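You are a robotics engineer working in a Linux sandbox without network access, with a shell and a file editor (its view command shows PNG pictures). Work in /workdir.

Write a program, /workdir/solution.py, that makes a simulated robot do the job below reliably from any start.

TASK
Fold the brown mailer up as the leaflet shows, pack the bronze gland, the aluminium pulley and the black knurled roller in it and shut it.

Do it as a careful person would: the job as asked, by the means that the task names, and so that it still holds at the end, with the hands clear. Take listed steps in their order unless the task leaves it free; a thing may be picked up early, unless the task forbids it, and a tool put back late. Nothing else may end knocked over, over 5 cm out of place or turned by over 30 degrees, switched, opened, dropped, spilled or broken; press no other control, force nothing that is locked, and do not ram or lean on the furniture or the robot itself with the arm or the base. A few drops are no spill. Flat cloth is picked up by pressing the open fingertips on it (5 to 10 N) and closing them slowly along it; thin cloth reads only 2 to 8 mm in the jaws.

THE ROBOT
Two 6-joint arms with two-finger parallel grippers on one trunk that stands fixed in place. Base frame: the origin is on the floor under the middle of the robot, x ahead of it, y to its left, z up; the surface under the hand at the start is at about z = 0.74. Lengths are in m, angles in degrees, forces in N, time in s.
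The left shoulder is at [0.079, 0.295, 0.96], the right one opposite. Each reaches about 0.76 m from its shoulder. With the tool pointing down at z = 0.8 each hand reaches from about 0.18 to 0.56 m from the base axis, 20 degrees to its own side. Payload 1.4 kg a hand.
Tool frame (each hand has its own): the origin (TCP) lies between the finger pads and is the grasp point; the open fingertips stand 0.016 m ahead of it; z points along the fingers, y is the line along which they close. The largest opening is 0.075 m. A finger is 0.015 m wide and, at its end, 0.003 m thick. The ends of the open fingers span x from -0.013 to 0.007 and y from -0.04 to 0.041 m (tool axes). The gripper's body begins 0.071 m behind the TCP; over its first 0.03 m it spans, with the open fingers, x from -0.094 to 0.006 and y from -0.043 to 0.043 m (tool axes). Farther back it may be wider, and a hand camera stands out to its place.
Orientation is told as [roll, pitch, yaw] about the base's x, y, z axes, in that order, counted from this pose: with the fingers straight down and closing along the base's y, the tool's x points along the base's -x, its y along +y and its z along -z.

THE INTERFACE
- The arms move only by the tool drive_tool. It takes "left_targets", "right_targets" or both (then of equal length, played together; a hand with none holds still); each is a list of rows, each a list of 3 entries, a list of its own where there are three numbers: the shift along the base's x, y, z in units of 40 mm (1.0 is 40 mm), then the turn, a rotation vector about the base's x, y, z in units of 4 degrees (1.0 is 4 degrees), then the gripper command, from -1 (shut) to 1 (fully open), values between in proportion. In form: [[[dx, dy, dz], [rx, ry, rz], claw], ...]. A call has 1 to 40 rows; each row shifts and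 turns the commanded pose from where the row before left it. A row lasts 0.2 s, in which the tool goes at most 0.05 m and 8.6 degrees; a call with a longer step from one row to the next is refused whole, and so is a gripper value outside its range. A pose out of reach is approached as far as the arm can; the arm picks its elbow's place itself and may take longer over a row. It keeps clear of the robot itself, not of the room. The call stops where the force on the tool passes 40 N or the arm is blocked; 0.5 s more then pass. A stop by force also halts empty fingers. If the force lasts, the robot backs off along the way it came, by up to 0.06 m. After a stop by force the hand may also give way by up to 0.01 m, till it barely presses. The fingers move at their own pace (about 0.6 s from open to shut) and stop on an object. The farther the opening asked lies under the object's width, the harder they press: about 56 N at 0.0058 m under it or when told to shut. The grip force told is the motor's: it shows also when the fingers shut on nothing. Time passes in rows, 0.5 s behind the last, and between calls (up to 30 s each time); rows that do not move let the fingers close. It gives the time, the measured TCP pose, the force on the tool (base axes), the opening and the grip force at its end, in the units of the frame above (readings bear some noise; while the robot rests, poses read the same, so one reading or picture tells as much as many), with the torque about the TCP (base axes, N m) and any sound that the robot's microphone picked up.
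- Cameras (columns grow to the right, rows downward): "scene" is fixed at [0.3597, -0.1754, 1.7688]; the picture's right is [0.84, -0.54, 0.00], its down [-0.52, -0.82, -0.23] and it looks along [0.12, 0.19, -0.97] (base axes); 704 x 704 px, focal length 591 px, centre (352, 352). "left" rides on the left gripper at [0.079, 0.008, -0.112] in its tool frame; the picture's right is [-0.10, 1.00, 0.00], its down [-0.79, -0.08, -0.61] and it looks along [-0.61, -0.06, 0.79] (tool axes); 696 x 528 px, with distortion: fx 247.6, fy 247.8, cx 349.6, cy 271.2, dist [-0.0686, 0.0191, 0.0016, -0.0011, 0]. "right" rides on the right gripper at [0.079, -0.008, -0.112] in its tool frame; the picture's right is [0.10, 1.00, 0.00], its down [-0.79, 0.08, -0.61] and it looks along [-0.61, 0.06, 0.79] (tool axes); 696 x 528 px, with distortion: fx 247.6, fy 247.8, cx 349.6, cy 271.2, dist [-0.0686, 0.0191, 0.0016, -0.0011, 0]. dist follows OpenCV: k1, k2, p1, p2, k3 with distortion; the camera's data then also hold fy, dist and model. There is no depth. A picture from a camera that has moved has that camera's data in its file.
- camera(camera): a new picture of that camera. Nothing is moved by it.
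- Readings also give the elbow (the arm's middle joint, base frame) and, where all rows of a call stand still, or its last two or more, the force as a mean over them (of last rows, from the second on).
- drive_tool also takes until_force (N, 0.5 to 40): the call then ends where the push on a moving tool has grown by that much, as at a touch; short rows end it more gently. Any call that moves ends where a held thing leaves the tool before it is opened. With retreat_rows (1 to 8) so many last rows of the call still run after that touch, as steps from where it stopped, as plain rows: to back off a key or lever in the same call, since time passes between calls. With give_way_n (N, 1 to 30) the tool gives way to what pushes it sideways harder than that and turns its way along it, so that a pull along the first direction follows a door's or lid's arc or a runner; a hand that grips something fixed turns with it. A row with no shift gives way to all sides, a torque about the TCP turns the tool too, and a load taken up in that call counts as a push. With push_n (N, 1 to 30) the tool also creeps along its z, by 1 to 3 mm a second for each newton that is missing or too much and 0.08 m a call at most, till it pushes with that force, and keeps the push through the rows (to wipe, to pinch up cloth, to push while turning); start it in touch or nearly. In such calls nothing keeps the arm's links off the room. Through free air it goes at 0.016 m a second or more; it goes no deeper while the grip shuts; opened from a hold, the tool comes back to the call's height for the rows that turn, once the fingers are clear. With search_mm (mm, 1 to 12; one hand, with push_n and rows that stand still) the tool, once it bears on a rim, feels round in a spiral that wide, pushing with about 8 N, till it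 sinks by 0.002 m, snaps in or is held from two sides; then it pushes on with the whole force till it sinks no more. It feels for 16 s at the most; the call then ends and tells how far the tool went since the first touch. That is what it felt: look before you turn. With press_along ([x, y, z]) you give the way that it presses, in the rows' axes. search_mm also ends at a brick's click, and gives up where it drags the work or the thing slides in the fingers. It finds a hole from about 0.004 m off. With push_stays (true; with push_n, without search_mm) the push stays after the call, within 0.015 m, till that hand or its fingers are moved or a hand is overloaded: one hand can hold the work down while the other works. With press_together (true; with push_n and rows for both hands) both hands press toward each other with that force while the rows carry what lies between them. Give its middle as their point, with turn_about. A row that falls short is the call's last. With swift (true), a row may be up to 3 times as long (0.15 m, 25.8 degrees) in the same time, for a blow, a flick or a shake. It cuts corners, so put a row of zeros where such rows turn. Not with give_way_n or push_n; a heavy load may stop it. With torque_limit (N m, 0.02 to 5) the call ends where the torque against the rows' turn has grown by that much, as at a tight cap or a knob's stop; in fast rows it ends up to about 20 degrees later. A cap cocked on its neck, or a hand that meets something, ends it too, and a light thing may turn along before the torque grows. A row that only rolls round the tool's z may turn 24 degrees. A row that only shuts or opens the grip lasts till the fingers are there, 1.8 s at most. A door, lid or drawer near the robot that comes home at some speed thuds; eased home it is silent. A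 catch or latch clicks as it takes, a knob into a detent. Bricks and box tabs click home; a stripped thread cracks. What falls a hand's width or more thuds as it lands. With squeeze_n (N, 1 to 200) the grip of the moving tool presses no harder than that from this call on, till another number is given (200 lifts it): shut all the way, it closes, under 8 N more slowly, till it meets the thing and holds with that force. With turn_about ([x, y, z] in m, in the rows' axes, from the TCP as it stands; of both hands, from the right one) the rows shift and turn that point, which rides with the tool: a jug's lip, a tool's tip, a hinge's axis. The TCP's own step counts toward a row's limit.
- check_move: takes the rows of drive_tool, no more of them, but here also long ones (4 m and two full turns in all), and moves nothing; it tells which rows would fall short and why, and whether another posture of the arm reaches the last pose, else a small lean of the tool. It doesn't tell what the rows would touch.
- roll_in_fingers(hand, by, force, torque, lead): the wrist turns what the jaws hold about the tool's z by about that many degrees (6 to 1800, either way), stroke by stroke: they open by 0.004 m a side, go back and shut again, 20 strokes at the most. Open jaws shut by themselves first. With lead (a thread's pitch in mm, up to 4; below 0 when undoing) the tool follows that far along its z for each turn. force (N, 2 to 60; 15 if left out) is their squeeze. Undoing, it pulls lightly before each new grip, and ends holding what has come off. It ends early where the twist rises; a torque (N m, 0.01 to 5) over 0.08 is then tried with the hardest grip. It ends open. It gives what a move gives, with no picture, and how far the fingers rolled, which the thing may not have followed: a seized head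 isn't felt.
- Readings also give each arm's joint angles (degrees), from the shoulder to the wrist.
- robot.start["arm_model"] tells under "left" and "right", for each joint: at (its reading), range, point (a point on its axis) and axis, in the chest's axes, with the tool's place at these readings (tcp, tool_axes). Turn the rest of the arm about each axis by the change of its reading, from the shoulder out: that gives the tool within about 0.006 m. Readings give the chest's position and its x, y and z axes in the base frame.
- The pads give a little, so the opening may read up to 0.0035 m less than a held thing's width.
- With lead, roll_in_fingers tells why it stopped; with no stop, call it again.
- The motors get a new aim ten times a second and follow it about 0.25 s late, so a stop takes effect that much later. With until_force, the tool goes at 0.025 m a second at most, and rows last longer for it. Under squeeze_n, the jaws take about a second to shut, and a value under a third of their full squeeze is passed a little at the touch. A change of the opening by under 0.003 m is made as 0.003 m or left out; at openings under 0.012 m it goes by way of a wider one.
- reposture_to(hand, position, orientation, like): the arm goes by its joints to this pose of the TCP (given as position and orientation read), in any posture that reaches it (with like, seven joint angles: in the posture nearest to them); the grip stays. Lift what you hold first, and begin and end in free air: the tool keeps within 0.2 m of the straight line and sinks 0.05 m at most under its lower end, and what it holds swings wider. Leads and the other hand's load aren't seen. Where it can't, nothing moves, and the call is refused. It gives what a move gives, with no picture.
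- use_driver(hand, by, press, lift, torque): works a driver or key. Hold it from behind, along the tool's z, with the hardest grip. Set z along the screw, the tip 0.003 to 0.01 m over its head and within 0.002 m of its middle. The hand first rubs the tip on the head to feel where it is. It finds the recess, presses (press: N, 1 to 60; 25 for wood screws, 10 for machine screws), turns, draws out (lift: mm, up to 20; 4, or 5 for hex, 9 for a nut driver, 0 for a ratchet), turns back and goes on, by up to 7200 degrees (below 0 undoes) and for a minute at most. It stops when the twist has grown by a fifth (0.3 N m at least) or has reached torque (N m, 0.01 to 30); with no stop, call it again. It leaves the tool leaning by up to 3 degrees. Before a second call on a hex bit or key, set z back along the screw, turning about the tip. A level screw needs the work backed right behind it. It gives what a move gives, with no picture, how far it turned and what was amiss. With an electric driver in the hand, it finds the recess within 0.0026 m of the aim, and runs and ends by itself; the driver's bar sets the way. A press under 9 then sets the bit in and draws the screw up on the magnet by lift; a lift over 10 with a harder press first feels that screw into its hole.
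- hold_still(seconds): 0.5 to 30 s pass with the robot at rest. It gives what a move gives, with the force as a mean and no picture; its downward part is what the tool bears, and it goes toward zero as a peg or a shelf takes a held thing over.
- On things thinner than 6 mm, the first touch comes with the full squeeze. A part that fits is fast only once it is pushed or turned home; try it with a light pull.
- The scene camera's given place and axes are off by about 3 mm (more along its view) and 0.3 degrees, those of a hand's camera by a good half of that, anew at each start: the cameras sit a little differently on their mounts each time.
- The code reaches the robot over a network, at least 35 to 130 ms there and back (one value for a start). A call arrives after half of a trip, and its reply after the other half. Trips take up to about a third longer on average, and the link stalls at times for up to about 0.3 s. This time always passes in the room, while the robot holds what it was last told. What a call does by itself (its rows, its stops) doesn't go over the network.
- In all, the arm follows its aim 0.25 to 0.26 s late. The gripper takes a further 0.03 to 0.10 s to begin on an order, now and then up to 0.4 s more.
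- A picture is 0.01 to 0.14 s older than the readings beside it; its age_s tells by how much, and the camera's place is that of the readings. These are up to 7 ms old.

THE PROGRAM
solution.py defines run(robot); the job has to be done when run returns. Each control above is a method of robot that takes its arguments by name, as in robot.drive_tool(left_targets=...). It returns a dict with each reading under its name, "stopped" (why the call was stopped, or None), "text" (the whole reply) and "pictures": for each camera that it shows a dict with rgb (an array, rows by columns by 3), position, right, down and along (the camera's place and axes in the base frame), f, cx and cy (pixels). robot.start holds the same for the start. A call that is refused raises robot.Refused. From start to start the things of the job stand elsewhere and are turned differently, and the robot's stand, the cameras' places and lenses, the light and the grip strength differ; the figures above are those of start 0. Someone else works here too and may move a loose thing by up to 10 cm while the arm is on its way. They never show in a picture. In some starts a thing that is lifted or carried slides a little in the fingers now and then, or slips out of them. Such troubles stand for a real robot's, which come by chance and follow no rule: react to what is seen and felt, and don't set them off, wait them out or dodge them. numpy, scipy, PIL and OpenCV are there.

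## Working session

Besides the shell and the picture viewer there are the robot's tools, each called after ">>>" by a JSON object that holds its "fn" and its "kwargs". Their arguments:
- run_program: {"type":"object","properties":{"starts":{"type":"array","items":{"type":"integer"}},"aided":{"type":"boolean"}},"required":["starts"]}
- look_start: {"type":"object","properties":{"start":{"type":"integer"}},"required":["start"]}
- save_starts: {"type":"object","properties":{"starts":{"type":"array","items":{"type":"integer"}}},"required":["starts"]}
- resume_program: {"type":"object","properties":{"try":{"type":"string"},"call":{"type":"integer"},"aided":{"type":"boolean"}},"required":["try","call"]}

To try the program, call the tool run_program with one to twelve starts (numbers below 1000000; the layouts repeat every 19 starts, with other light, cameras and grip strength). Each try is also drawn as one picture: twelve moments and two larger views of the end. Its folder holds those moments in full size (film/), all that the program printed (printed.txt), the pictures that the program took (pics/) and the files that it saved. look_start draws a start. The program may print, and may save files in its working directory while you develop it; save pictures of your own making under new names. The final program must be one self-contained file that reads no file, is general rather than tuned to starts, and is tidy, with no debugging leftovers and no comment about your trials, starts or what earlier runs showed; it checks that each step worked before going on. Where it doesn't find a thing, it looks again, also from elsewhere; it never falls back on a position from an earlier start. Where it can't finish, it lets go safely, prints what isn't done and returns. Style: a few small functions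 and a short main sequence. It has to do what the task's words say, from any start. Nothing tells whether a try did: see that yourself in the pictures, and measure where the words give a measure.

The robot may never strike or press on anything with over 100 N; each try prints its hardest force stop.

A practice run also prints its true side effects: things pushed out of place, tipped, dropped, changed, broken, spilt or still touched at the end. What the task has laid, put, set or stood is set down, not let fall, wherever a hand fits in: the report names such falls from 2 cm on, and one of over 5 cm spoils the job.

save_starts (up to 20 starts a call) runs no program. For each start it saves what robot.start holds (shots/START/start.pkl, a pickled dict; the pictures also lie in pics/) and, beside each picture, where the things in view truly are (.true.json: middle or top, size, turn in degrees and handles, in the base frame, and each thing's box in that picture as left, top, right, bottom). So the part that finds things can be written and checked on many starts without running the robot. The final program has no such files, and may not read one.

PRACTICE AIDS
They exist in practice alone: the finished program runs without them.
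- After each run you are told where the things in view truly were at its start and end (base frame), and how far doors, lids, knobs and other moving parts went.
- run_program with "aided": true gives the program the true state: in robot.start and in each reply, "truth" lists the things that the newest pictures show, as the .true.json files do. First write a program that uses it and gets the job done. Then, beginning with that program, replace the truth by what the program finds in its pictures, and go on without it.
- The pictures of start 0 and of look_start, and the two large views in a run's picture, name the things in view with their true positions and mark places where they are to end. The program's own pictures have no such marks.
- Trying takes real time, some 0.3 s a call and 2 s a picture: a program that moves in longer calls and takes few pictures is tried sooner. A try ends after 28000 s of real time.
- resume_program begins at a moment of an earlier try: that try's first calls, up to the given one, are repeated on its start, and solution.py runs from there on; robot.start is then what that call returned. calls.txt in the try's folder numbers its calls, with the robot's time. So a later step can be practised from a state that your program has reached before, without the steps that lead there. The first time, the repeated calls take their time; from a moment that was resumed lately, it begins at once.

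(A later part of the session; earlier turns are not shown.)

```bash
cd /workdir; cat src/g_shut.py src/h_main.py src/z_dev.py; cat build.sh lg.sh
```

```text
# ---------------------------------------------------------------- packing

PLACES = dict(zip(PARTS, ((-1, -20, 16, 46), (1, 22, 16, 45), (0, 0, -20, 0))))


def pack(rig, part):
    """Set a part down in the open mailer. The large ones are then pushed along to make room."""
    way, x, y, end = PLACES[part]
    side, tilt = pick_up(rig, part, 33 if way else 18)
    grip = Aim(vec(x, y + 3, CARD + 2), lean(side, 0, tilt))
    del rig.feet[part]
    rig.move(side, rig.here(side).by(0, 0, 10), Aim(vec(side * 190, -20, 45), grip.axes), pace=30)
    rig.move(side, Aim(vec(side * 150, -15, 105), grip.axes), grip.by(0, -12, 97), grip.by(0, 0, 45), pace=30)
    if holds(rig, side, part):
        miss = (grip.point - rig.here(side).point) * (1, 1, 0)
        rig.move(side, grip.by(*miss).by(0, 0, 15), grip.by(*miss))
    rig.jaws(side, 2 * part.radius + 7)
    rig.fly(side, grip.by(0, 0, 28), pace=12)
    if way:
        behind = Aim(vec(x - way * (part.radius + 10), y + 1, 10), grip.axes)
        rig.jaws(side, 0)
        rig.move(side, behind.by(0, 0, 25), behind, behind.by(way * (end + 7) - x, 0, 0).pushing(way, 0, 0))
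        rig.move(side, behind.by(way * (end + 1) - x, 0, 20), pace=12)
    rig.fly(side, Aim(vec(0, -15, 125), grip.axes), pace=25)
    stand_by(rig, [side])
    rig.look()
    require(is_packed(rig, part), f"the {part.name} is not in the mailer")


def is_packed(rig, part):
    floor = place(frame_of(rig.mailer) @ pose(up(CARD - TABLE_Z)), grid(np.arange(-70, 71, 3.0), np.arange(-33, 34, 3.0)).reshape(-1, 3))
    return part in find_parts([rig.view(), rig.view(LEFT), rig.view(RIGHT)], floor, 0.42)


# ---------------------------------------------------------------- the lid

def lid_grip(side):
    return Aim(vec(side * 72, 53, 128), lean(side, 68, 0, 90))


def hold_lid(rig, side):
    rig.fly(side, Aim(vec(side * 210, 10, 150), lean(side, 40, 10, 45), opening=34), lid_grip(side).back(95), lid_grip(side).back(40))
    rig.settle(side, lid_grip(side))
    require(rig.jaws(side, 0, 45) > 1.0, "the fingers missed the lid")
    rig.move(side, lid_grip(side).pushing(0, 0, -8))
    rig.look()


def release_sideways(rig, side, aim, opening):
    rig.move(side, aim, pace=25)
    rig.jaws(side, opening)
    rig.fly(side, aim.back(100), pace=18)


def fold_flap(rig):
    def arc(angle, x=45):
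        point = on_panel("flap", (x, 271.5, interp(angle, (0, 90), (-7, -3))), angle, 0, 90)
        return Aim(point, lean(RIGHT, interp(angle, (0, 90), (62, 52)), interp(angle, (60, 125), (0, 45))), opening=0)

    target = fold_for(75)
    for _ in range(3):
        start = rig.mailer["flap"] - 25
        if start > 42:
            return
        rig.fly(RIGHT, Aim(vec(200, 20, 200), arc(0).axes, opening=0), arc(start, 170), arc(start))
        sweep(rig, RIGHT, arc, stages(start, target, 20), 1.5, 6)
        rig.wait(DWELL)
        rig.fly(RIGHT, *map(arc, stages(target, 45, 20)), arc(45, 170), pace=25)
        target = min(target + (75 - rig.look({"flap": 75})["flap"]) / KEPT_SHARE, 145)
    raise Failed("the flap does not stay folded")


def wing_pinch(side, angle=0):
    """Both a folded wing and the lid between the fingers, with the lid at an angle."""
    grip = Aim(vec(side * 57, 51, 114.5), lean(side, interp(angle, (15, 60), (70, 72)), 0, 90))
    return grip.carried(about((0, 54, 67.5), turn("x", angle)))


def fold_wing(rig, side, opening=58):
    """Sweep a wing round with one finger of the open hand, then pinch it to the lid."""
    name = f"{SIDES[side]} wing"

    def arc(angle):
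        point = on_panel(name, (side * 127, interp(angle, (0, 90), (162.5, 168.5)), -4), angle, 0, 90)
        axes = lean(side, 70, 0, 90, interp(angle, (0, 90), (10, 0)))
        return Aim(point, axes, (0, side * (opening / 2 + 1), 0), opening=opening)

    rig.fly(side, arc(0).by(side * 73, -8, 40), arc(0).by(side * 58, 14, 15), arc(0).by(0, 14, 0))
    rig.move(side, *[arc(angle).pushing(*(2.5 * unit(arc(angle + 1).point - arc(angle).point))) for angle in range(0, 141, 20)], pace=12)
    rig.move(side, wing_pinch(side), pace=8)
    require(rig.jaws(side, 0, 28) > 4, f"the {name} is not between the fingers")
    rig.move(side, wing_pinch(side).pushing(0, 0, -8))
    rig.look({name: 172}, 4)


def crease_lid(rig):
    """Bend the lid forward by its pinched wings, so that it will shut without pushing the mailer away."""
    def bent(side, angle, force):
        push = force * turn("x", angle) @ (0, -1, 0) - up(interp(angle, (0, 40), (5, 1)))
        return wing_pinch(side, angle).pushing(*push)

    rig.together({side: [bent(side, angle, 1) for angle in (10, 20, 30, 40, 48)] for side in SIDES})
    rig.wait(DWELL)
    rest = rest_after(48)
    rig.together({side: [bent(side, 38, 0), wing_pinch(side, rest)] for side in SIDES})
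    for side in SIDES:
        rig.jaws(side, 44)
    rig.fly_together({side: [wing_pinch(side, rest).back(100)] for side in SIDES}, 15)
    rig.look({"lid": rest, **{f"{word} wing": rest_after(172) for word in SIDES.values()}})


def fold_lid_parts(rig):
    """Fold the flap and the wings while one hand or the other holds the lid."""
    hold_lid(rig, LEFT)
    fold_flap(rig)
    fold_wing(rig, RIGHT)
    release_sideways(rig, LEFT, lid_grip(LEFT), 30)
    fold_wing(rig, LEFT)
    crease_lid(rig)
    require(min(rig.mailer[f"{word} wing"] for word in SIDES.values()) > 88, "a wing does not stay folded")


def shut(rig):
    """Push the lid down with one hand while the other guides the flap in behind the front wall."""
    def on_lid(angle, x=-15):
        axes = lean(LEFT, interp(angle, (0, 50, 90), (62, 50, 35)), interp(angle, (50, 90), (0, 10)), 0, interp(angle, (0, 40), (4, 0)))
        return Aim(on_panel("lid", (x, 205, -interp(angle, (50, 90), (7, 3))), angle, 90), axes, opening=0)

    def pressed(angle, force):
        return on_lid(angle).pushing(*(force * turn("x", angle) @ (0, -1, 0)))

    def on_flap(angle, lid=50, gap=4):
        return Aim(on_panel("flap", (20, 266.5, -gap), angle, lid, 90), lean(RIGHT, 46, 11, 90, 8))

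    start, flap, aside = min(rig.mailer["lid"], 45), rig.mailer["flap"], Aim(vec(180, -60, 150), lean(RIGHT, 48, 0, 90), opening=0)
    rig.fly_together({LEFT: [Aim(vec(-190, 50, 160), lean(LEFT, 58, 10, 0, 10), opening=0), on_lid(start - 18, -110), on_lid(start - 12)],
                      RIGHT: [aside]})
    sweep(rig, LEFT, on_lid, (start, (start + 50) / 2, 50), 0.5, 3)
    rig.look({"lid": 47}, 5)
    rig.move(RIGHT, on_flap(flap - 9, gap=28)._replace(axes=aside.axes), on_flap(flap - 5, gap=12), pace=20)
    sweep(rig, RIGHT, on_flap, stages(flap - 10, 112, 14), 1, 5)
    rig.together({RIGHT: [on_flap(112, 54).pushing(0, 3, 0)], LEFT: [pressed(54, 2)]}, 8)
    rig.move(LEFT, *[pressed(angle, 2.5) for angle in (58, 62, 68)], pace=8)
    rig.fly(RIGHT, Aim(vec(35, -70, 95), on_flap(112).axes), aside, pace=20)
    rig.look({"lid": 63, "flap": 107}, 5)
    rig.move(LEFT, *[pressed(angle, 4) for angle in (75, 83, 90)], pressed(90, 12), pace=8)
    rig.wait(DWELL)
    rig.fly(LEFT, on_lid(90), on_lid(90).by(-15, 0, 60), pace=20)
    stand_by(rig)
    rig.wait(DWELL)
    require(is_shut(rig), "the lid does not stay shut")


def is_shut(rig):
    """Do the pictures fit a shut lid better than one that is ajar?"""
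    seen = rig.look({"lid": 91, "flap": 89}, 0.5)
    options = [{**seen, "lid": lid, "flap": flap} for lid, flap in ((91, 89), (83, 97), (72, 106), (80, 76), (55, 76))]
    rig.mailer = max(options, key=lambda option: agreement(rig.views, option)[1])
    return rig.mailer is options[0]


# ---------------------------------------------------------------- the job

def let_go(rig):
    """Take all pressure off, open the hands and bring them clear."""
    for side, arm in rig.arms.items():
        here = rig.here(side)
        rig.move(side, here, pace=25)
        rig.jaws(side, min(arm.opening + 45, FULL_OPENING) if arm.opening > 2 else 0)
        rig.fly(side, here.back(35).by(0, 0, 45), here.back(70).by(0, 0, max(45, 120 - here.point[2])), pace=18)
    if rig.mailer["back"] < 20 or abs(wrap(rig.mailer["yaw"] - STATION["yaw"])) < 30:
        stand_by(rig)


def attempt(rig, step, *arguments, tries=3):
    """Do a step; after a failure let go, look anew and try again. Returns what went wrong in the end, if anything."""
    trouble = None
    for _ in range(tries):
        try:
            if trouble and rig.room:
                rig.look({name: rig.mailer[name] for name in CREASES}, 20, drift=16)
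            step(rig, *arguments)
            return None
        except Failed as failure:
            trouble = failure
        try:
            let_go(rig)
        except Failed:
            pass
    return trouble


STEPS = [
    ("find the mailer", find_blank),
    ("measure the arms", calibrate),
    *[(f"put the {part.name} aside", park, part) for part in PARTS],
    ("turn the mailer", slide_sideways),
    ("lift the flap", lift_flap),
    ("raise the back wall", raise_back),
    ("fold the front wall", fold_front),
    ("turn the mailer back", carry),
    ("fold the back wall", fold_back),
    *[(f"fold the {SIDES[side]} ears", fold_ears, side) for side in (LEFT, RIGHT)],
    *[(f"roll in the {SIDES[side]} wall", close_side, side) for side in (RIGHT, LEFT)],
    *[(f"pack the {part.name}", pack, part) for part in PARTS],
    ("fold the flap and the wings", fold_lid_parts),
    ("shut the lid", shut),
]


def run(robot):
    rig = Rig(robot)
    for number, (_, step, *arguments) in enumerate(STEPS):
        trouble = attempt(rig, step, *arguments)
        if trouble:
            print(f"Stopped because {trouble}. Not done:", "; ".join(name for name, *_ in STEPS[number:]))
            return
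    print("The mailer is folded, packed and shut.")


# ---- dev hook
import pickle as _pk, time as _time, base64 as _b64, zlib as _zl, traceback as _tb
np.set_printoptions(precision=1, suppress=True, linewidth=220)
_LONG = {'front wall': 'front', 'back wall': 'back', 'lid': 'lid', 'tuck flap': 'flap'}
_SH = {'front': 'F', 'back': 'B', 'lid': 'Lid', 'flap': 'Fl'}
_S = dict(T={}, t=0, n=0, states={}, looks=[], seen=set())
STATE, FROM, UNTIL, TRIES, PEEK = None, 0, 99, 3, ()
def log(*a):
    with open('log.txt', 'a') as f: print(f"[{_S['n']} t{_S['t']:.0f}]", *a, _S.pop('peek', '') if a[0] in ('  mv', '  jaws') else '', file=f)
def _short(n): return _SH.get(n) or ''.join(w[0] for w in n.split())
def _truth():
    T = _S['T']
    if 'brown mailer' not in T: return None
    m = T['brown mailer']; o = dict(x=1000*m['centre'][0], y=1000*m['centre'][1], yaw=m['yaw'])
    for n, x in T.items():
        if 'now' in x and n in _S['seen']: w = n[13:]; o[_LONG.get(w, w.replace('outer wall', 'outer').replace('inner wall', 'inner').replace('wall top', 'top').replace('lid wing', 'wing'))] = x['now']
    return o
def _where(k=2): return '<'.join(f.name for f in _tb.extract_stack()[::-1][k:k+2])
_call, _look, _jaws, _tog, _require, _fp, _cal, _agree = Rig.call, Rig.look, Rig.jaws, Rig.together, require, find_parts, Arm.calibrate, agreement
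class _Spy:
    def __init__(s, robot): s._r = robot
    def __getattr__(s, k): return getattr(s._r, k)
    def camera(s, camera):
        r = s._r.camera(camera=camera); _S['n'] += 1; t = r.get('truth') or []
        for x in (t['things'] if isinstance(t, dict) else t): _S['T'][x['name']] = x; _S['seen'].add(x['name'])
        return r
def call(self, control, **a):
    r = _call(self, control, **a); _S['t'] = r['time']; _S['n'] += 1; _S['seen'] = set()
    ex = [l for l in r['text'].split('\n') if any(k in l for k in ('short by', 'heard', 'stopped in'))]
    if ex: log('  !!', *[e.split('as far as the arm can')[-1][:200] for e in ex])
    if r['stopped']: log('  STOP', *[(k, r[k]) for k in r if k.endswith(('ft_force', 'position', 'joint angles', 'opening')) and 'chest' not in k], r['stopped'])
    _S['r'] = r
    if _S.get('step') in PEEK:
        for c in ('scene', 'left', 'right'): self.robot.camera(camera=c)
        tr = _truth(); _S['peek'] = f" || {vec(tr['x'], tr['y'], tr['yaw'])} t{_S['T']['brown mailer']['tilt']} " + ' '.join(f"{_short(n)}={tr[n]:.0f}" for n in CREASES if abs(tr.get(n, 0)) > 3 and n not in self.locked)
    return r
def agreement(*a, **k):
    _S['share'] = _agree(*a, **k); return _S['share']
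def look(self, *a, **k):
    try: return _look(self, *a, **k)
    finally:
        m, tr = self.mailer, _truth(); p = lambda m: vec(m['x'], m['y'], wrap(m['yaw']))
        s = ' '.join(f"{_short(n)}={m[n]:.0f}" + (f"({tr[n]:.0f})" if tr and n in tr and abs(tr[n]-m[n]) > 1.5 else '') for n in CREASES if (abs(m[n]) > 3 and n not in self.locked) or tr and abs(tr.get(n, m[n])-m[n]) > 3)
        log('LOOK', _where(), p(m), (p(m)-p(tr)) if tr else '', f"tilt{_S['T']['brown mailer']['tilt']}" if tr and _S['T']['brown mailer']['tilt'] else '', f"sh{_S['share'][1]:.2f}", s)
        _S['looks'].append(dict(n=_S['n'], t=_S['t'], mailer=dict(m), truth=tr, args=(a, k), arms=_pk.dumps({s: {k: v for k, v in x.__dict__.items() if k != 'sightings'} for s, x in self.arms.items()})))
def jaws(self, side, opening, *a):
    o = _jaws(self, side, opening, *a); log('  jaws', SIDES[side][0], opening, '->', round(o, 1), _S['r'][SIDES[side]+'_grip_force']); return o
def together(self, paths, pace=10, frame=None, **k):
    r = _tog(self, paths, pace, frame, **k)
    log('  mv', _where(), *[f"{SIDES[s][0]} {p[-1].point} e{self.here(s, p[-1].at, frame).point-p[-1].point}" + (f" F{p[-1].force} a{turn_between(p[-1].axes, self.here(s, p[-1].at, frame).axes)}" if length(p[-1].force) else '') for s, p in paths.items()]); return r
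def require(c, trouble):
    if not c: log('FAILED', trouble)
    _require(c, trouble)
def find_parts(*a):
    f = _fp(*a); log('PARTS', _where(), *[f"{p.name[:5]} {v[:2]}" + (f" e{v[:2]-1000*vec(*_S['T'][p.name]['centre'][:2])}" if p.name in _S['T'] else '') for p, v in f.items()]); return f
def _calibrate(self, given, seen, info):
    before = difference(self.camera(given, self.angles, self.errors), seen); _cal(self, given, seen, info)
    log('CAL', self.name, len(self.sightings), before, difference(self.camera(given, self.angles, self.errors), seen), np.round(_S['share'], 2))
Rig.call, Rig.look, Rig.jaws, Rig.together, Arm.calibrate = call, look, jaws, together, _calibrate
def run(robot):
    robot = _Spy(robot)
    if STATE:
        rig = Rig.__new__(Rig); d, _S['n'] = _pk.loads(_zl.decompress(_b64.b64decode(STATE))); rig.__dict__.update(d); rig.robot = robot
        rig.arms = {}
        for s, x in d['arms'].items(): rig.arms[s] = Arm.__new__(Arm); rig.arms[s].__dict__.update(x)
        rig.feet = {p: d['feet'][p.name] for p in PARTS if p.name in d['feet']}
        if d['room']: rig.room = Room.__new__(Room); rig.room.__dict__.update(d['room'])
    else: rig = Rig(robot)
    for i, (name, step, *args) in list(enumerate(STEPS))[FROM:UNTIL+1]:
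        d = {**rig.__dict__, 'robot': None, 'views': [], 'arms': {s: a.__dict__ for s, a in rig.arms.items()}, 'room': rig.room and rig.room.__dict__, 'feet': {p.name: f for p, f in rig.feet.items()}}
        _S['states'][i] = (_S['n'], _S['t'], _pk.dumps((d, _S['n']))); log('=====', i, name); _S['step'] = i
        def noted(rig, *args):
            try: step(rig, *args)
            except Failed as f: print(f"t{_S['t']:.0f} {i} {name}: {str(f)[:90]}"); log('EXC', f); raise
        try: trouble = attempt(rig, noted, *args, tries=TRIES)
        finally: _pk.dump(dict(states=_S['states'], looks=_S['looks']), open('states.pkl', 'wb'))
        if i == 1: log('ERRORS', *[a.errors for a in rig.arms.values()], 'edge', rig.room.near_edge, 'limit', rig.room.limits[[50, 80, 110, 140, 170]])
        if trouble: print('GAVE UP'); break
    else: print('ALL DONE')
    log('END'); print('t', round(_S['t']))
#!/bin/bash
# build.sh            -> clean solution.py ; build.sh dev [extra files] -> with dev hook
cd /workdir; F="src/a_geometry.py src/b_vision.py src/b2_room.py src/c_arms.py src/d_rig.py src/e_prepare.py src/f_fold.py src/g_shut.py src/h_main.py"
if [ "$1" = dev ]; then shift; cat $F src/z_dev.py "$@" > solution.py; else cat $F > solution.py; fi; python3 -m py_compile solution.py
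#!/bin/bash
# lg.sh RUN START FROM [TO] [mv]
f=$(ls -d /workdir/runs/$(printf %03d $1)_start$2)/log.txt
awk -v a=$3 -v b=${4:-99} '/=====/{s=$4} s>=a && s<=b' $f | { if [ -z "$5" ]; then grep -v "  mv\|CAL"; else grep -v CAL; fi; } | sed 's/<noted//; s/fly_together<//; s/  */ /g' | cut -c1-${W:-190}
```

```bash
cd /workdir; ls runs | tail -12; W=220 ./lg.sh 92 6 8 8 mv | head -30; echo; W=220 ./lg.sh 92 1 8 8 mv | head -24; echo; W=220 ./lg.sh 92 10 8 8 mv | head -16
```

```text
090_start4
091_start4
092_start0
092_start1
092_start10
092_start2
092_start3
092_start5
092_start6
092_start7
092_start8
092_start9
[159 t216] ===== 8 fold the front wall 
[162 t216] LOOK fold_front [ 395. -56.8 -164.4] [-1. 0.2 -0.4] sh0.91 B=51 Fl=17(18) 
[163 t219] mv fly l [ -55. -185. 25.] e[ 2.3 -2.4 0.7] 
[164 t221] jaws r 75.0 -> 75.0 0.0 
[165 t223] mv fly r [ 22. -49.5 21. ] e[-0.8 -0.9 1. ] 
[166 t224] mv fly r [ 22. -49.5 13. ] e[ 0.6 -0.3 0.4] 
[167 t227] mv move<pinch_up r [ 22. -49.5 3. ] e[ 2.3 -0.3 -0.2] F[ 0. 4. -24.] a[-3.1 -2.5 -0.3] 
[168 t233] jaws r 0 -> 48.9 14.9 
[169 t235] mv move<pinch_up r [ 22. -49.5 3. ] e[ 1.2 -8.7 -3.8] F[ 0. 4. -24.] a[-1.7 -0.9 -0. ] 
[170 t236] mv move<pinch_up r [ 22. -49.5 3. ] e[ 1.3 -2.2 -6.7] F[ 0. 4. -24.] a[-0.9 -1. 0.3] 
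[171 t236] mv move<pinch_up r [ 22. -49.5 3. ] e[ 1.2 2.4 -9.5] F[ 0. 4. -24.] a[ 0.4 -0.7 0.3] 
[172 t237] mv move<pinch_up r [ 22. -49.5 3. ] e[ 1.1 2.3 -11.4] F[ 0. 4. -24.] a[ 0.5 -0.6 0.3] 
[176 t239] LOOK fold_front [ 394.2 -54.6 -164.6] [-1.8 -0.6 -0.6] sh0.81 F=18(-0) B=50 Fl=17 
[177 t241] mv move<fold_front l [ -55. -104.3 13.7] e[ 0.9 -1.7 -3.5] 
[178 t242] mv end_pinch<fold_front r [ 22. -49.5 3. ] e[ 0.7 -19.4 -0.6] F[ 0. 0. -12.] a[-4.3 -0.4 0.8] 
[179 t243] mv fly r [ 22. -24.5 38. ] e[-0.7 -3.9 -3.1] 
[180 t245] mv fly r [-15. 15. 7.] e[-3.3 0.2 3.2] 
[181 t247] mv move<hold_down r [-15. 15. 3.] e[-0.5 3.7 -2.6] F[ 0. 0. -20.] a[ 1.6 0. -0. ] 
[182 t248] mv move<sweep l [-55. -98.4 28.5] e[-6.1 12.4 23.3] F[0. 2.5 4.3] a[ 4.7 2.6 -1.9] 
[183 t249] mv move<sweep l [-51.3 -88.2 40.2] e[-1.5 -0.6 -0.1] 
[184 t250] mv move<sweep l [-52.6 -77.8 47.9] e[ 1.2 -1.5 -1.8] F[0. 0.1 0. ] a[ 0.1 -0.2 -0.1] 
[185 t251] mv move<sweep l [-54.8 -65.8 53.4] e[ 1.2 0.3 -1.5] F[0. 0.5 0.1] a[ 0.7 -0.3 -0.6] 
[186 t252] mv move<sweep l [-55.7 -52.5 55.8] e[ 2.5 0.5 -2.1] F[ 0. 0.6 -0. ] a[ 0.5 0. -0.4] 
[187 t253] mv move<sweep l [-56.7 -38.8 54.6] e[0.1 0.3 2.6] F[ 0. 0.4 -0.1] a[ 0.5 0.2 -0.3] 
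[188 t254] mv move<sweep l [-55.8 -27.1 47.2] e[0.2 1.6 2.2] F[ 0. 0.5 -0.3] a[ 0.7 0.3 -0.2] 
[189 t255] mv move<sweep l [-55.4 -17.2 38.5] e[ 0.1 -0.3 1.1] F[ 0. 0.3 -0.3] a[ 0.5 0.1 -0.5] 
[190 t256] mv move<press_over l [-55. -15.9 39.9] e[ 8. -11. -16.9] F[ 0. 1.2 -5. ] a[-2.9 -1.6 -0.1] 
[191 t257] mv move<press_over l [-55. -11.7 35.2] e[ 9.9 -12.5 -19. ] F[ 0. 1.1 -4.5] a[-2.9 -1.5 -0.3] 
[193 t265] mv move<fold_front l [-55. -81.2 46.4] e[-1.2 1.8 2.3] 
[197 t267] LOOK fold_front [ 394.7 -56.3 -164.4] [-1.3 0.7 -0.4] sh0.66 F=74(0) B=49 Fl=17 lfe=-9(0) rfe=-8(0) 

[144 t200] ===== 8 fold the front wall 
[147 t200] LOOK fold_front [ 403.5 -56.7 -157.6] [-0.5 1.3 -0.6] sh0.89 B=50 Fl=16(18) 
[148 t203] mv fly l [ -55. -185. 25.] e[ 2.2 -1.8 -0.7] 
[149 t205] jaws r 75.0 -> 74.9 0.1 
[150 t207] mv fly r [ 22. -49.5 21. ] e[-1.1 -1.4 3.2] 
[151 t208] mv fly r [ 22. -49.5 13. ] e[-1.5 -1.6 1.8] 
[152 t209] mv fly r [ 22. -49.5 13. ] e[-0.3 0.1 -0.2] 
[153 t212] mv move<pinch_up r [ 22. -49.5 3. ] e[ 1.5 0.1 -1.6] F[ 0. 4. -24.] a[-3.7 -1.4 -0.6] 
[154 t218] jaws r 0 -> 59.8 13.3 
[155 t219] mv move<pinch_up r [ 22. -49.5 3. ] e[ 2.1 -9.3 -2.5] F[ 0. 4. -24.] a[-0.7 0.1 -0.6] 
[156 t220] mv move<pinch_up r [ 22. -49.5 3. ] e[ 2.3 -8.5 -2.4] F[ 0. 4. -24.] a[-0.7 0.1 -0.6] 
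[157 t221] mv move<pinch_up r [ 22. -49.5 3. ] e[ 2.3 -8.1 -2.1] F[ 0. 4. -24.] a[-0.4 -0.4 -0.5] 
[158 t222] mv move<pinch_up r [ 22. -49.5 3. ] e[ 0.9 -8. -1.4] F[ 0. 4. -24.] a[-0.4 -0.1 -0.5] 
[162 t223] LOOK fold_front [ 402.8 -56.1 -157.9] [-0.2 -0.1 0.1] sh0.91 F=24 B=49 Fl=17 
[163 t226] mv move<fold_front l [ -55. -104.3 13.7] e[ 2.6 -2.1 -4.5] 
[164 t226] mv end_pinch<fold_front r [ 22. -49.5 3. ] e[ 0.5 -8.6 -0.8] F[ 0. 0. -12.] a[-2.2 -0.3 0.1] 
[165 t228] mv fly r [ 22. -24.5 38. ] e[ 5. -1.4 -5.7] 
[166 t230] mv fly r [-15. 15. 7.] e[-0.6 3.8 2.3] 
[167 t232] mv move<hold_down r [-15. 15. 3.] e[ 1.7 6.6 -2.7] F[ 0. 0. -20.] a[1.8 0.2 0.3] 
[168 t233] mv move<sweep l [-55. -98.4 28.5] e[1.7 0.1 1.3] F[0. 2.5 4.3] a[ 1.1 -0.2 -0.9] 
[169 t234] mv move<sweep l [-56. -88.4 40.4] e[ 2.5 -0.6 0.4] F[0. 3.5 3.3] a[ 0.7 -0.4 -0.9] 
[170 t235] mv move<sweep l [-56.9 -77.7 47.8] e[ 2.7 -0.7 -2.2] F[0. 4.2 2.3] a[ 0.4 -0.4 -0.8] 
[171 t236] mv move<sweep l [-57.4 -65.9 53.8] e[ 2.9 1.7 -1.1] F[0. 5. 1.3] a[ 1.1 -0.1 -1. ] 
[172 t237] mv move<sweep l [-57.7 -52.5 55.9] e[ 3.8 2.2 -2.1] F[ 0. 4.9 -0. ] a[ 0.8 -0.5 -1.2] 

[161 t227] ===== 8 fold the front wall 
[164 t227] LOOK fold_front [ 402.4 -54.4 -160.6] [-1.6 -1.4 0.4] sh0.89 B=52 Fl=16 
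[165 t230] mv fly l [ -55. -185. 25.] e[ 1.2 -1.6 0.3] 
[166 t232] jaws r 75.0 -> 75.0 0.1 
[167 t234] mv fly r [ 22. -49.5 21. ] e[-2.3 -1.8 5.2] 
[168 t235] mv fly r [ 22. -49.5 13. ] e[-1.7 -0.1 3.7] 
[169 t236] mv fly r [ 22. -49.5 13. ] e[ 0.3 1. -0.6] 
[170 t239] mv move<pinch_up r [ 22. -49.5 3. ] e[ 1.8 -0.1 -0.2] F[ 0. 4. -24.] a[-3.3 -2.2 -0.3] 
[171 t245] jaws r 0 -> 54.2 15.1 
[172 t247] !! stopped in row 4 (right hand): the force on the tool passed its limit at 40 N (the readings are from after the stop); the commanded pose is now the measured one 
[172 t247] STOP ('left_position', [0.3909, 0.1531, 0.7728]) ('left_ft_force', [-1.0, 0.2, -0.8]) ('left_opening', 0.0) ('left_joint angles', [0.2, 39.9, 0.0, 134.5, -26.7, 40.8, 44.1]) ('right_position', [0.3504, 0.0391,
[172 t247] FAILED stopped in row 4 (right hand): the force on the tool passed its limit at 40 N (the readings are from after the stop); the commanded pose is now the measured one 
[172 t247] EXC stopped in row 4 (right hand): the force on the tool passed its limit at 40 N (the readings are from after the stop); the commanded pose is now the measured one 
[173 t248] mv move<let_go l [ -54. -186.7 25.4] e[-0.3 -1. -1.1] 
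[174 t249] jaws l 0 -> 0.0 38.6 
[175 t252] mv fly l [ -48.6 -245.5 157.5] e[-0.3 -1.2 -6.4] 
```

```bash
cd /workdir; for s in 1 2 5; do echo "--- $s"; W=200 ./lg.sh 92 $s 13 14 mv | grep -A22 "roll_side_wall.*\[ *-\?88" | grep "seat_side\|jaws\|heard\|STOP" | head -50; done
```

```text
--- 1
[366 t519] jaws r 0 -> 10.9 9.6 
[367 t520] mv move<seat_side_wall r [ 94. -26.1 74.8] e[-0.2 2.7 0.5] 
[368 t522] jaws r 14 -> 13.8 0.1 
[369 t524] jaws r 0 -> 8.8 24.7 
[370 t526] mv move<seat_side_wall r [ 94. -26.1 69.8] e[1. 1. 2.9] F[ 0. 0. -12.] a[ 1. -0.1 -0. ] 
[371 t528] mv move<seat_side_wall r [ 94. -26.1 69.8] e[ 1.6 -0.6 0.9] F[ 0. 0. -20.] a[ 1. -0.7 0. ] 
[372 t529] mv move<seat_side_wall r [ 94. -26.1 69.8] e[ 3. -1.9 -3.1] F[ 0. 0. -25.] a[ 0.6 -1.1 0.1] 
[373 t531] mv move<seat_side_wall r [ 94. -26.1 75.8] e[ 0. 2.1 -2. ] 
[374 t533] jaws r 20 -> 20.0 0.1 
[375 t534] jaws r 0 -> 8.8 28.5 
[376 t535] mv move<seat_side_wall r [ 94. -26.1 74.8] e[ 0.1 -1.3 -2.7] 
[377 t536] jaws r 14 -> 13.8 0.0 
[378 t538] jaws r 0 -> 8.8 29.6 
[379 t540] mv move<seat_side_wall r [ 94. -26.1 69.8] e[ 1.3 -1.5 0.8] F[ 0. 0. -12.] a[-0.3 -0.1 0.2] 
[380 t542] mv move<seat_side_wall r [ 94. -26.1 69.8] e[ 1.8 -3.3 -1. ] F[ 0. 0. -20.] a[-0.3 -0.9 0.1] 
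[381 t543] !! heard: click, click 
[381 t543] mv move<seat_side_wall r [ 94. -26.1 69.8] e[ 2.9 -5.1 -3.3] F[ 0. 0. -25.] a[-0.2 -1.1 0.2] 
[383 t546] jaws r 50 -> 49.7 0.0 
[386 t550] jaws l 30 -> 29.6 0.0 
[418 t595] jaws l 0 -> 8.8 25.9 
[419 t596] mv move<seat_side_wall l [-94. -26.1 74.8] e[-0.8 0.5 0.7] 
[420 t597] jaws l 14 -> 13.8 0.0 
[421 t599] jaws l 0 -> 8.8 18.0 
[422 t601] mv move<seat_side_wall l [-94. -26.1 69.8] e[-0.8 -1.7 2.5] F[ 0. 0. -12.] a[ 0.3 0.3 -0.2] 
[423 t602] mv move<seat_side_wall l [-94. -26.1 69.8] e[-1.1 -3.9 -0.8] F[ 0. 0. -20.] a[0.3 0.7 0. ] 
[424 t604] !! heard: click, click 
[424 t604] mv move<seat_side_wall l [-94. -26.1 69.8] e[-1.9 -5.7 -3.2] F[ 0. 0. -25.] a[ 0.2 0.9 -0. ] 
[426 t607] jaws l 50 -> 49.9 0.0 
[429 t611] jaws r 50 -> 50.4 0.0 
--- 2
[376 t515] jaws r 0 -> 20.2 29.0 
[377 t516] mv move<seat_side_wall r [ 94. -26.1 74.8] e[-1.6 1.6 3.4] 
[378 t517] jaws r 14 -> 15.3 10.9 
[379 t518] jaws r 0 -> 15.2 10.8 
[380 t521] mv move<seat_side_wall r [ 94. -26.1 69.8] e[-1.3 -0.1 5.9] F[ 0. 0. -12.] a[ 1.1 0.2 -0.4] 
[381 t522] mv move<seat_side_wall r [ 94. -26.1 69.8] e[ 0. -1.3 2.5] F[ 0. 0. -20.] a[ 0.9 -0.1 -0.1] 
[382 t523] mv move<seat_side_wall r [ 94. -26.1 69.8] e[ 1.8 -2.9 -2.7] F[ 0. 0. -25.] a[ 0.2 -0.4 -0.2] 
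[383 t526] mv move<seat_side_wall r [ 94. -26.1 75.8] e[ 0.9 0.3 -3.2] 
[384 t527] jaws r 20 -> 20.2 0.4 
[385 t529] jaws r 0 -> 8.6 33.2 
[386 t529] mv move<seat_side_wall r [ 94. -26.1 74.8] e[ 1.5 0. -2.1] 
[387 t531] jaws r 14 -> 13.7 0.1 
[388 t532] jaws r 0 -> 8.8 18.6 
[389 t534] mv move<seat_side_wall r [ 94. -26.1 69.8] e[ 2.1 -0.6 1.1] F[ 0. 0. -12.] a[-0.2 -0.2 -0.1] 
[390 t536] mv move<seat_side_wall r [ 94. -26.1 69.8] e[ 3.5 -2.2 -1. ] F[ 0. 0. -20.] a[-0.1 -0.7 -0.2] 
[391 t537] mv move<seat_side_wall r [ 94. -26.1 69.8] e[ 3.6 -3.1 -2.4] F[ 0. 0. -25.] a[ 0.2 -1.3 -0.5] 
[392 t540] mv move<seat_side_wall r [ 94. -26.1 75.8] e[ 1.4 0.3 -3.5] 
[393 t541] jaws r 20 -> 19.9 0.2 
[394 t542] jaws r 0 -> 8.7 37.0 
[395 t543] mv move<seat_side_wall r [ 94. -26.1 74.8] e[ 1.7 -0.6 -0.5] 
[396 t544] jaws r 14 -> 13.7 0.1 
[397 t546] jaws r 0 -> 9.0 19.0 
[439 t604] jaws l 0 -> 8.8 36.0 
[440 t605] mv move<seat_side_wall l [-94. -26.1 74.8] e[-1.7 0.2 0.7] 
[441 t607] jaws l 14 -> 13.7 0.0 
[442 t608] jaws l 0 -> 8.8 21.0 
[443 t610] mv move<seat_side_wall l [-94. -26.1 69.8] e[-2.3 -2.4 2.8] F[ 0. 0. -12.] a[1.1 0.4 0.3] 
[444 t612] mv move<seat_side_wall l [-94. -26.1 69.8] e[-2.8 -4.3 0.9] F[ 0. 0. -20.] a[0.6 0.3 0.1] 
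[445 t613] mv move<seat_side_wall l [-94. -26.1 69.8] e[-3.6 -6.7 -1.5] F[ 0. 0. -25.] a[0.4 0.7 0. ] 
[446 t615] mv move<seat_side_wall l [-94. -26.1 75.8] e[-3.2 -0.5 -1. ] 
[447 t617] jaws l 20 -> 19.9 0.1 
[448 t618] jaws l 0 -> 8.8 34.4 
[449 t619] mv move<seat_side_wall l [-94. -26.1 74.8] e[-3.5 -2.3 -0.1] 
[450 t620] jaws l 14 -> 13.8 0.1 
[451 t622] jaws l 0 -> 8.8 27.8 
[452 t624] mv move<seat_side_wall l [-94. -26.1 69.8] e[-3.8 -4.1 2. ] F[ 0. 0. -12.] a[ 0.5 0.1 -0. ] 
[453 t626] mv move<seat_side_wall l [-94. -26.1 69.8] e[-3.8 -6.2 -0.1] F[ 0. 0. -20.] a[ 0.2 0.4 -0.2] 
[454 t627] mv move<seat_side_wall l [-94. -26.1 69.8] e[-3.3 -7.2 -1.2] F[ 0. 0. -25.] a[ 0.1 0.7 -0.3] 
[455 t629] mv move<seat_side_wall l [-94. -26.1 75.8] e[-4.2 -3.3 -1.6] 
[456 t631] jaws l 20 -> 19.9 0.0 
[457 t632] jaws l 0 -> 8.8 26.5 
[458 t633] mv move<seat_side_wall l [-94. -26.1 74.8] e[-4.4 -3.6 0.2] 
[459 t634] jaws l 14 -> 13.9 0.2 
[460 t636] !! heard: click, click 
--- 5
[356 t516] jaws r 0 -> 12.8 14.2 
[357 t517] mv move<seat_side_wall r [ 94. -26.1 74.8] e[1.4 0.9 1.4] 
[358 t518] jaws r 14 -> 13.9 0.2 
[359 t520] jaws r 0 -> 8.8 22.6 
[360 t522] mv move<seat_side_wall r [ 94. -26.1 69.8] e[ 1.4 -1.3 3.5] F[ 0. 0. -12.] a[ 0.3 -0.6 -0.1] 
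[361 t523] mv move<seat_side_wall r [ 94. -26.1 69.8] e[ 1.7 -3.1 1. ] F[ 0. 0. -20.] a[-0. -1. -0.] 
[362 t525] mv move<seat_side_wall r [ 94. -26.1 69.8] e[ 2.3 -4.1 -0.1] F[ 0. 0. -25.] a[-0. -0.9 0. ] 
[363 t527] mv move<seat_side_wall r [ 94. -26.1 75.8] e[ 2. 0.6 -0.9] 
[364 t529] jaws r 20 -> 19.9 0.1 
[365 t530] jaws r 0 -> 8.8 29.1 
[366 t531] mv move<seat_side_wall r [ 94. -26.1 74.8] e[ 1.8 -1. -0.7] 
[367 t533] jaws r 14 -> 13.9 0.0 
[368 t535] jaws r 0 -> 9.2 12.4 
[369 t537] mv move<seat_side_wall r [ 94. -26.1 69.8] e[ 1.3 -2.7 1.8] F[ 0. 0. -12.] a[-0. -0.7 0. ] 
[370 t539] !! heard: click, click 
[370 t539] mv move<seat_side_wall r [ 94. -26.1 69.8] e[ 2.1 -4.1 -3.9] F[ 0. 0. -20.] a[-0.2 -1. -0. ] 
[372 t542] jaws r 50 -> 50.0 0.0 
[375 t546] jaws l 30 -> 29.4 0.1 
[407 t592] jaws l 0 -> 8.8 29.0 
[408 t593] mv move<seat_side_wall l [-94. -26.1 74.8] e[1.7 0.6 0.3] 
[409 t594] jaws l 14 -> 14.7 4.2 
[410 t596] jaws l 0 -> 9.0 12.6 
[411 t598] mv move<seat_side_wall l [-94. -26.1 69.8] e[-0.4 -0.9 1.5] F[ 0. 0. -12.] a[ 0.4 0.6 -0.2] 
[412 t600] !! heard: click, click 
[412 t600] mv move<seat_side_wall l [-94. -26.1 69.8] e[-0.8 -2.5 -1.8] F[ 0. 0. -20.] a[ 0.3 1.1 -0.4] 
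[414 t603] jaws l 50 -> 50.0 0.0 
[417 t607] jaws r 50 -> 49.6 0.0 
```

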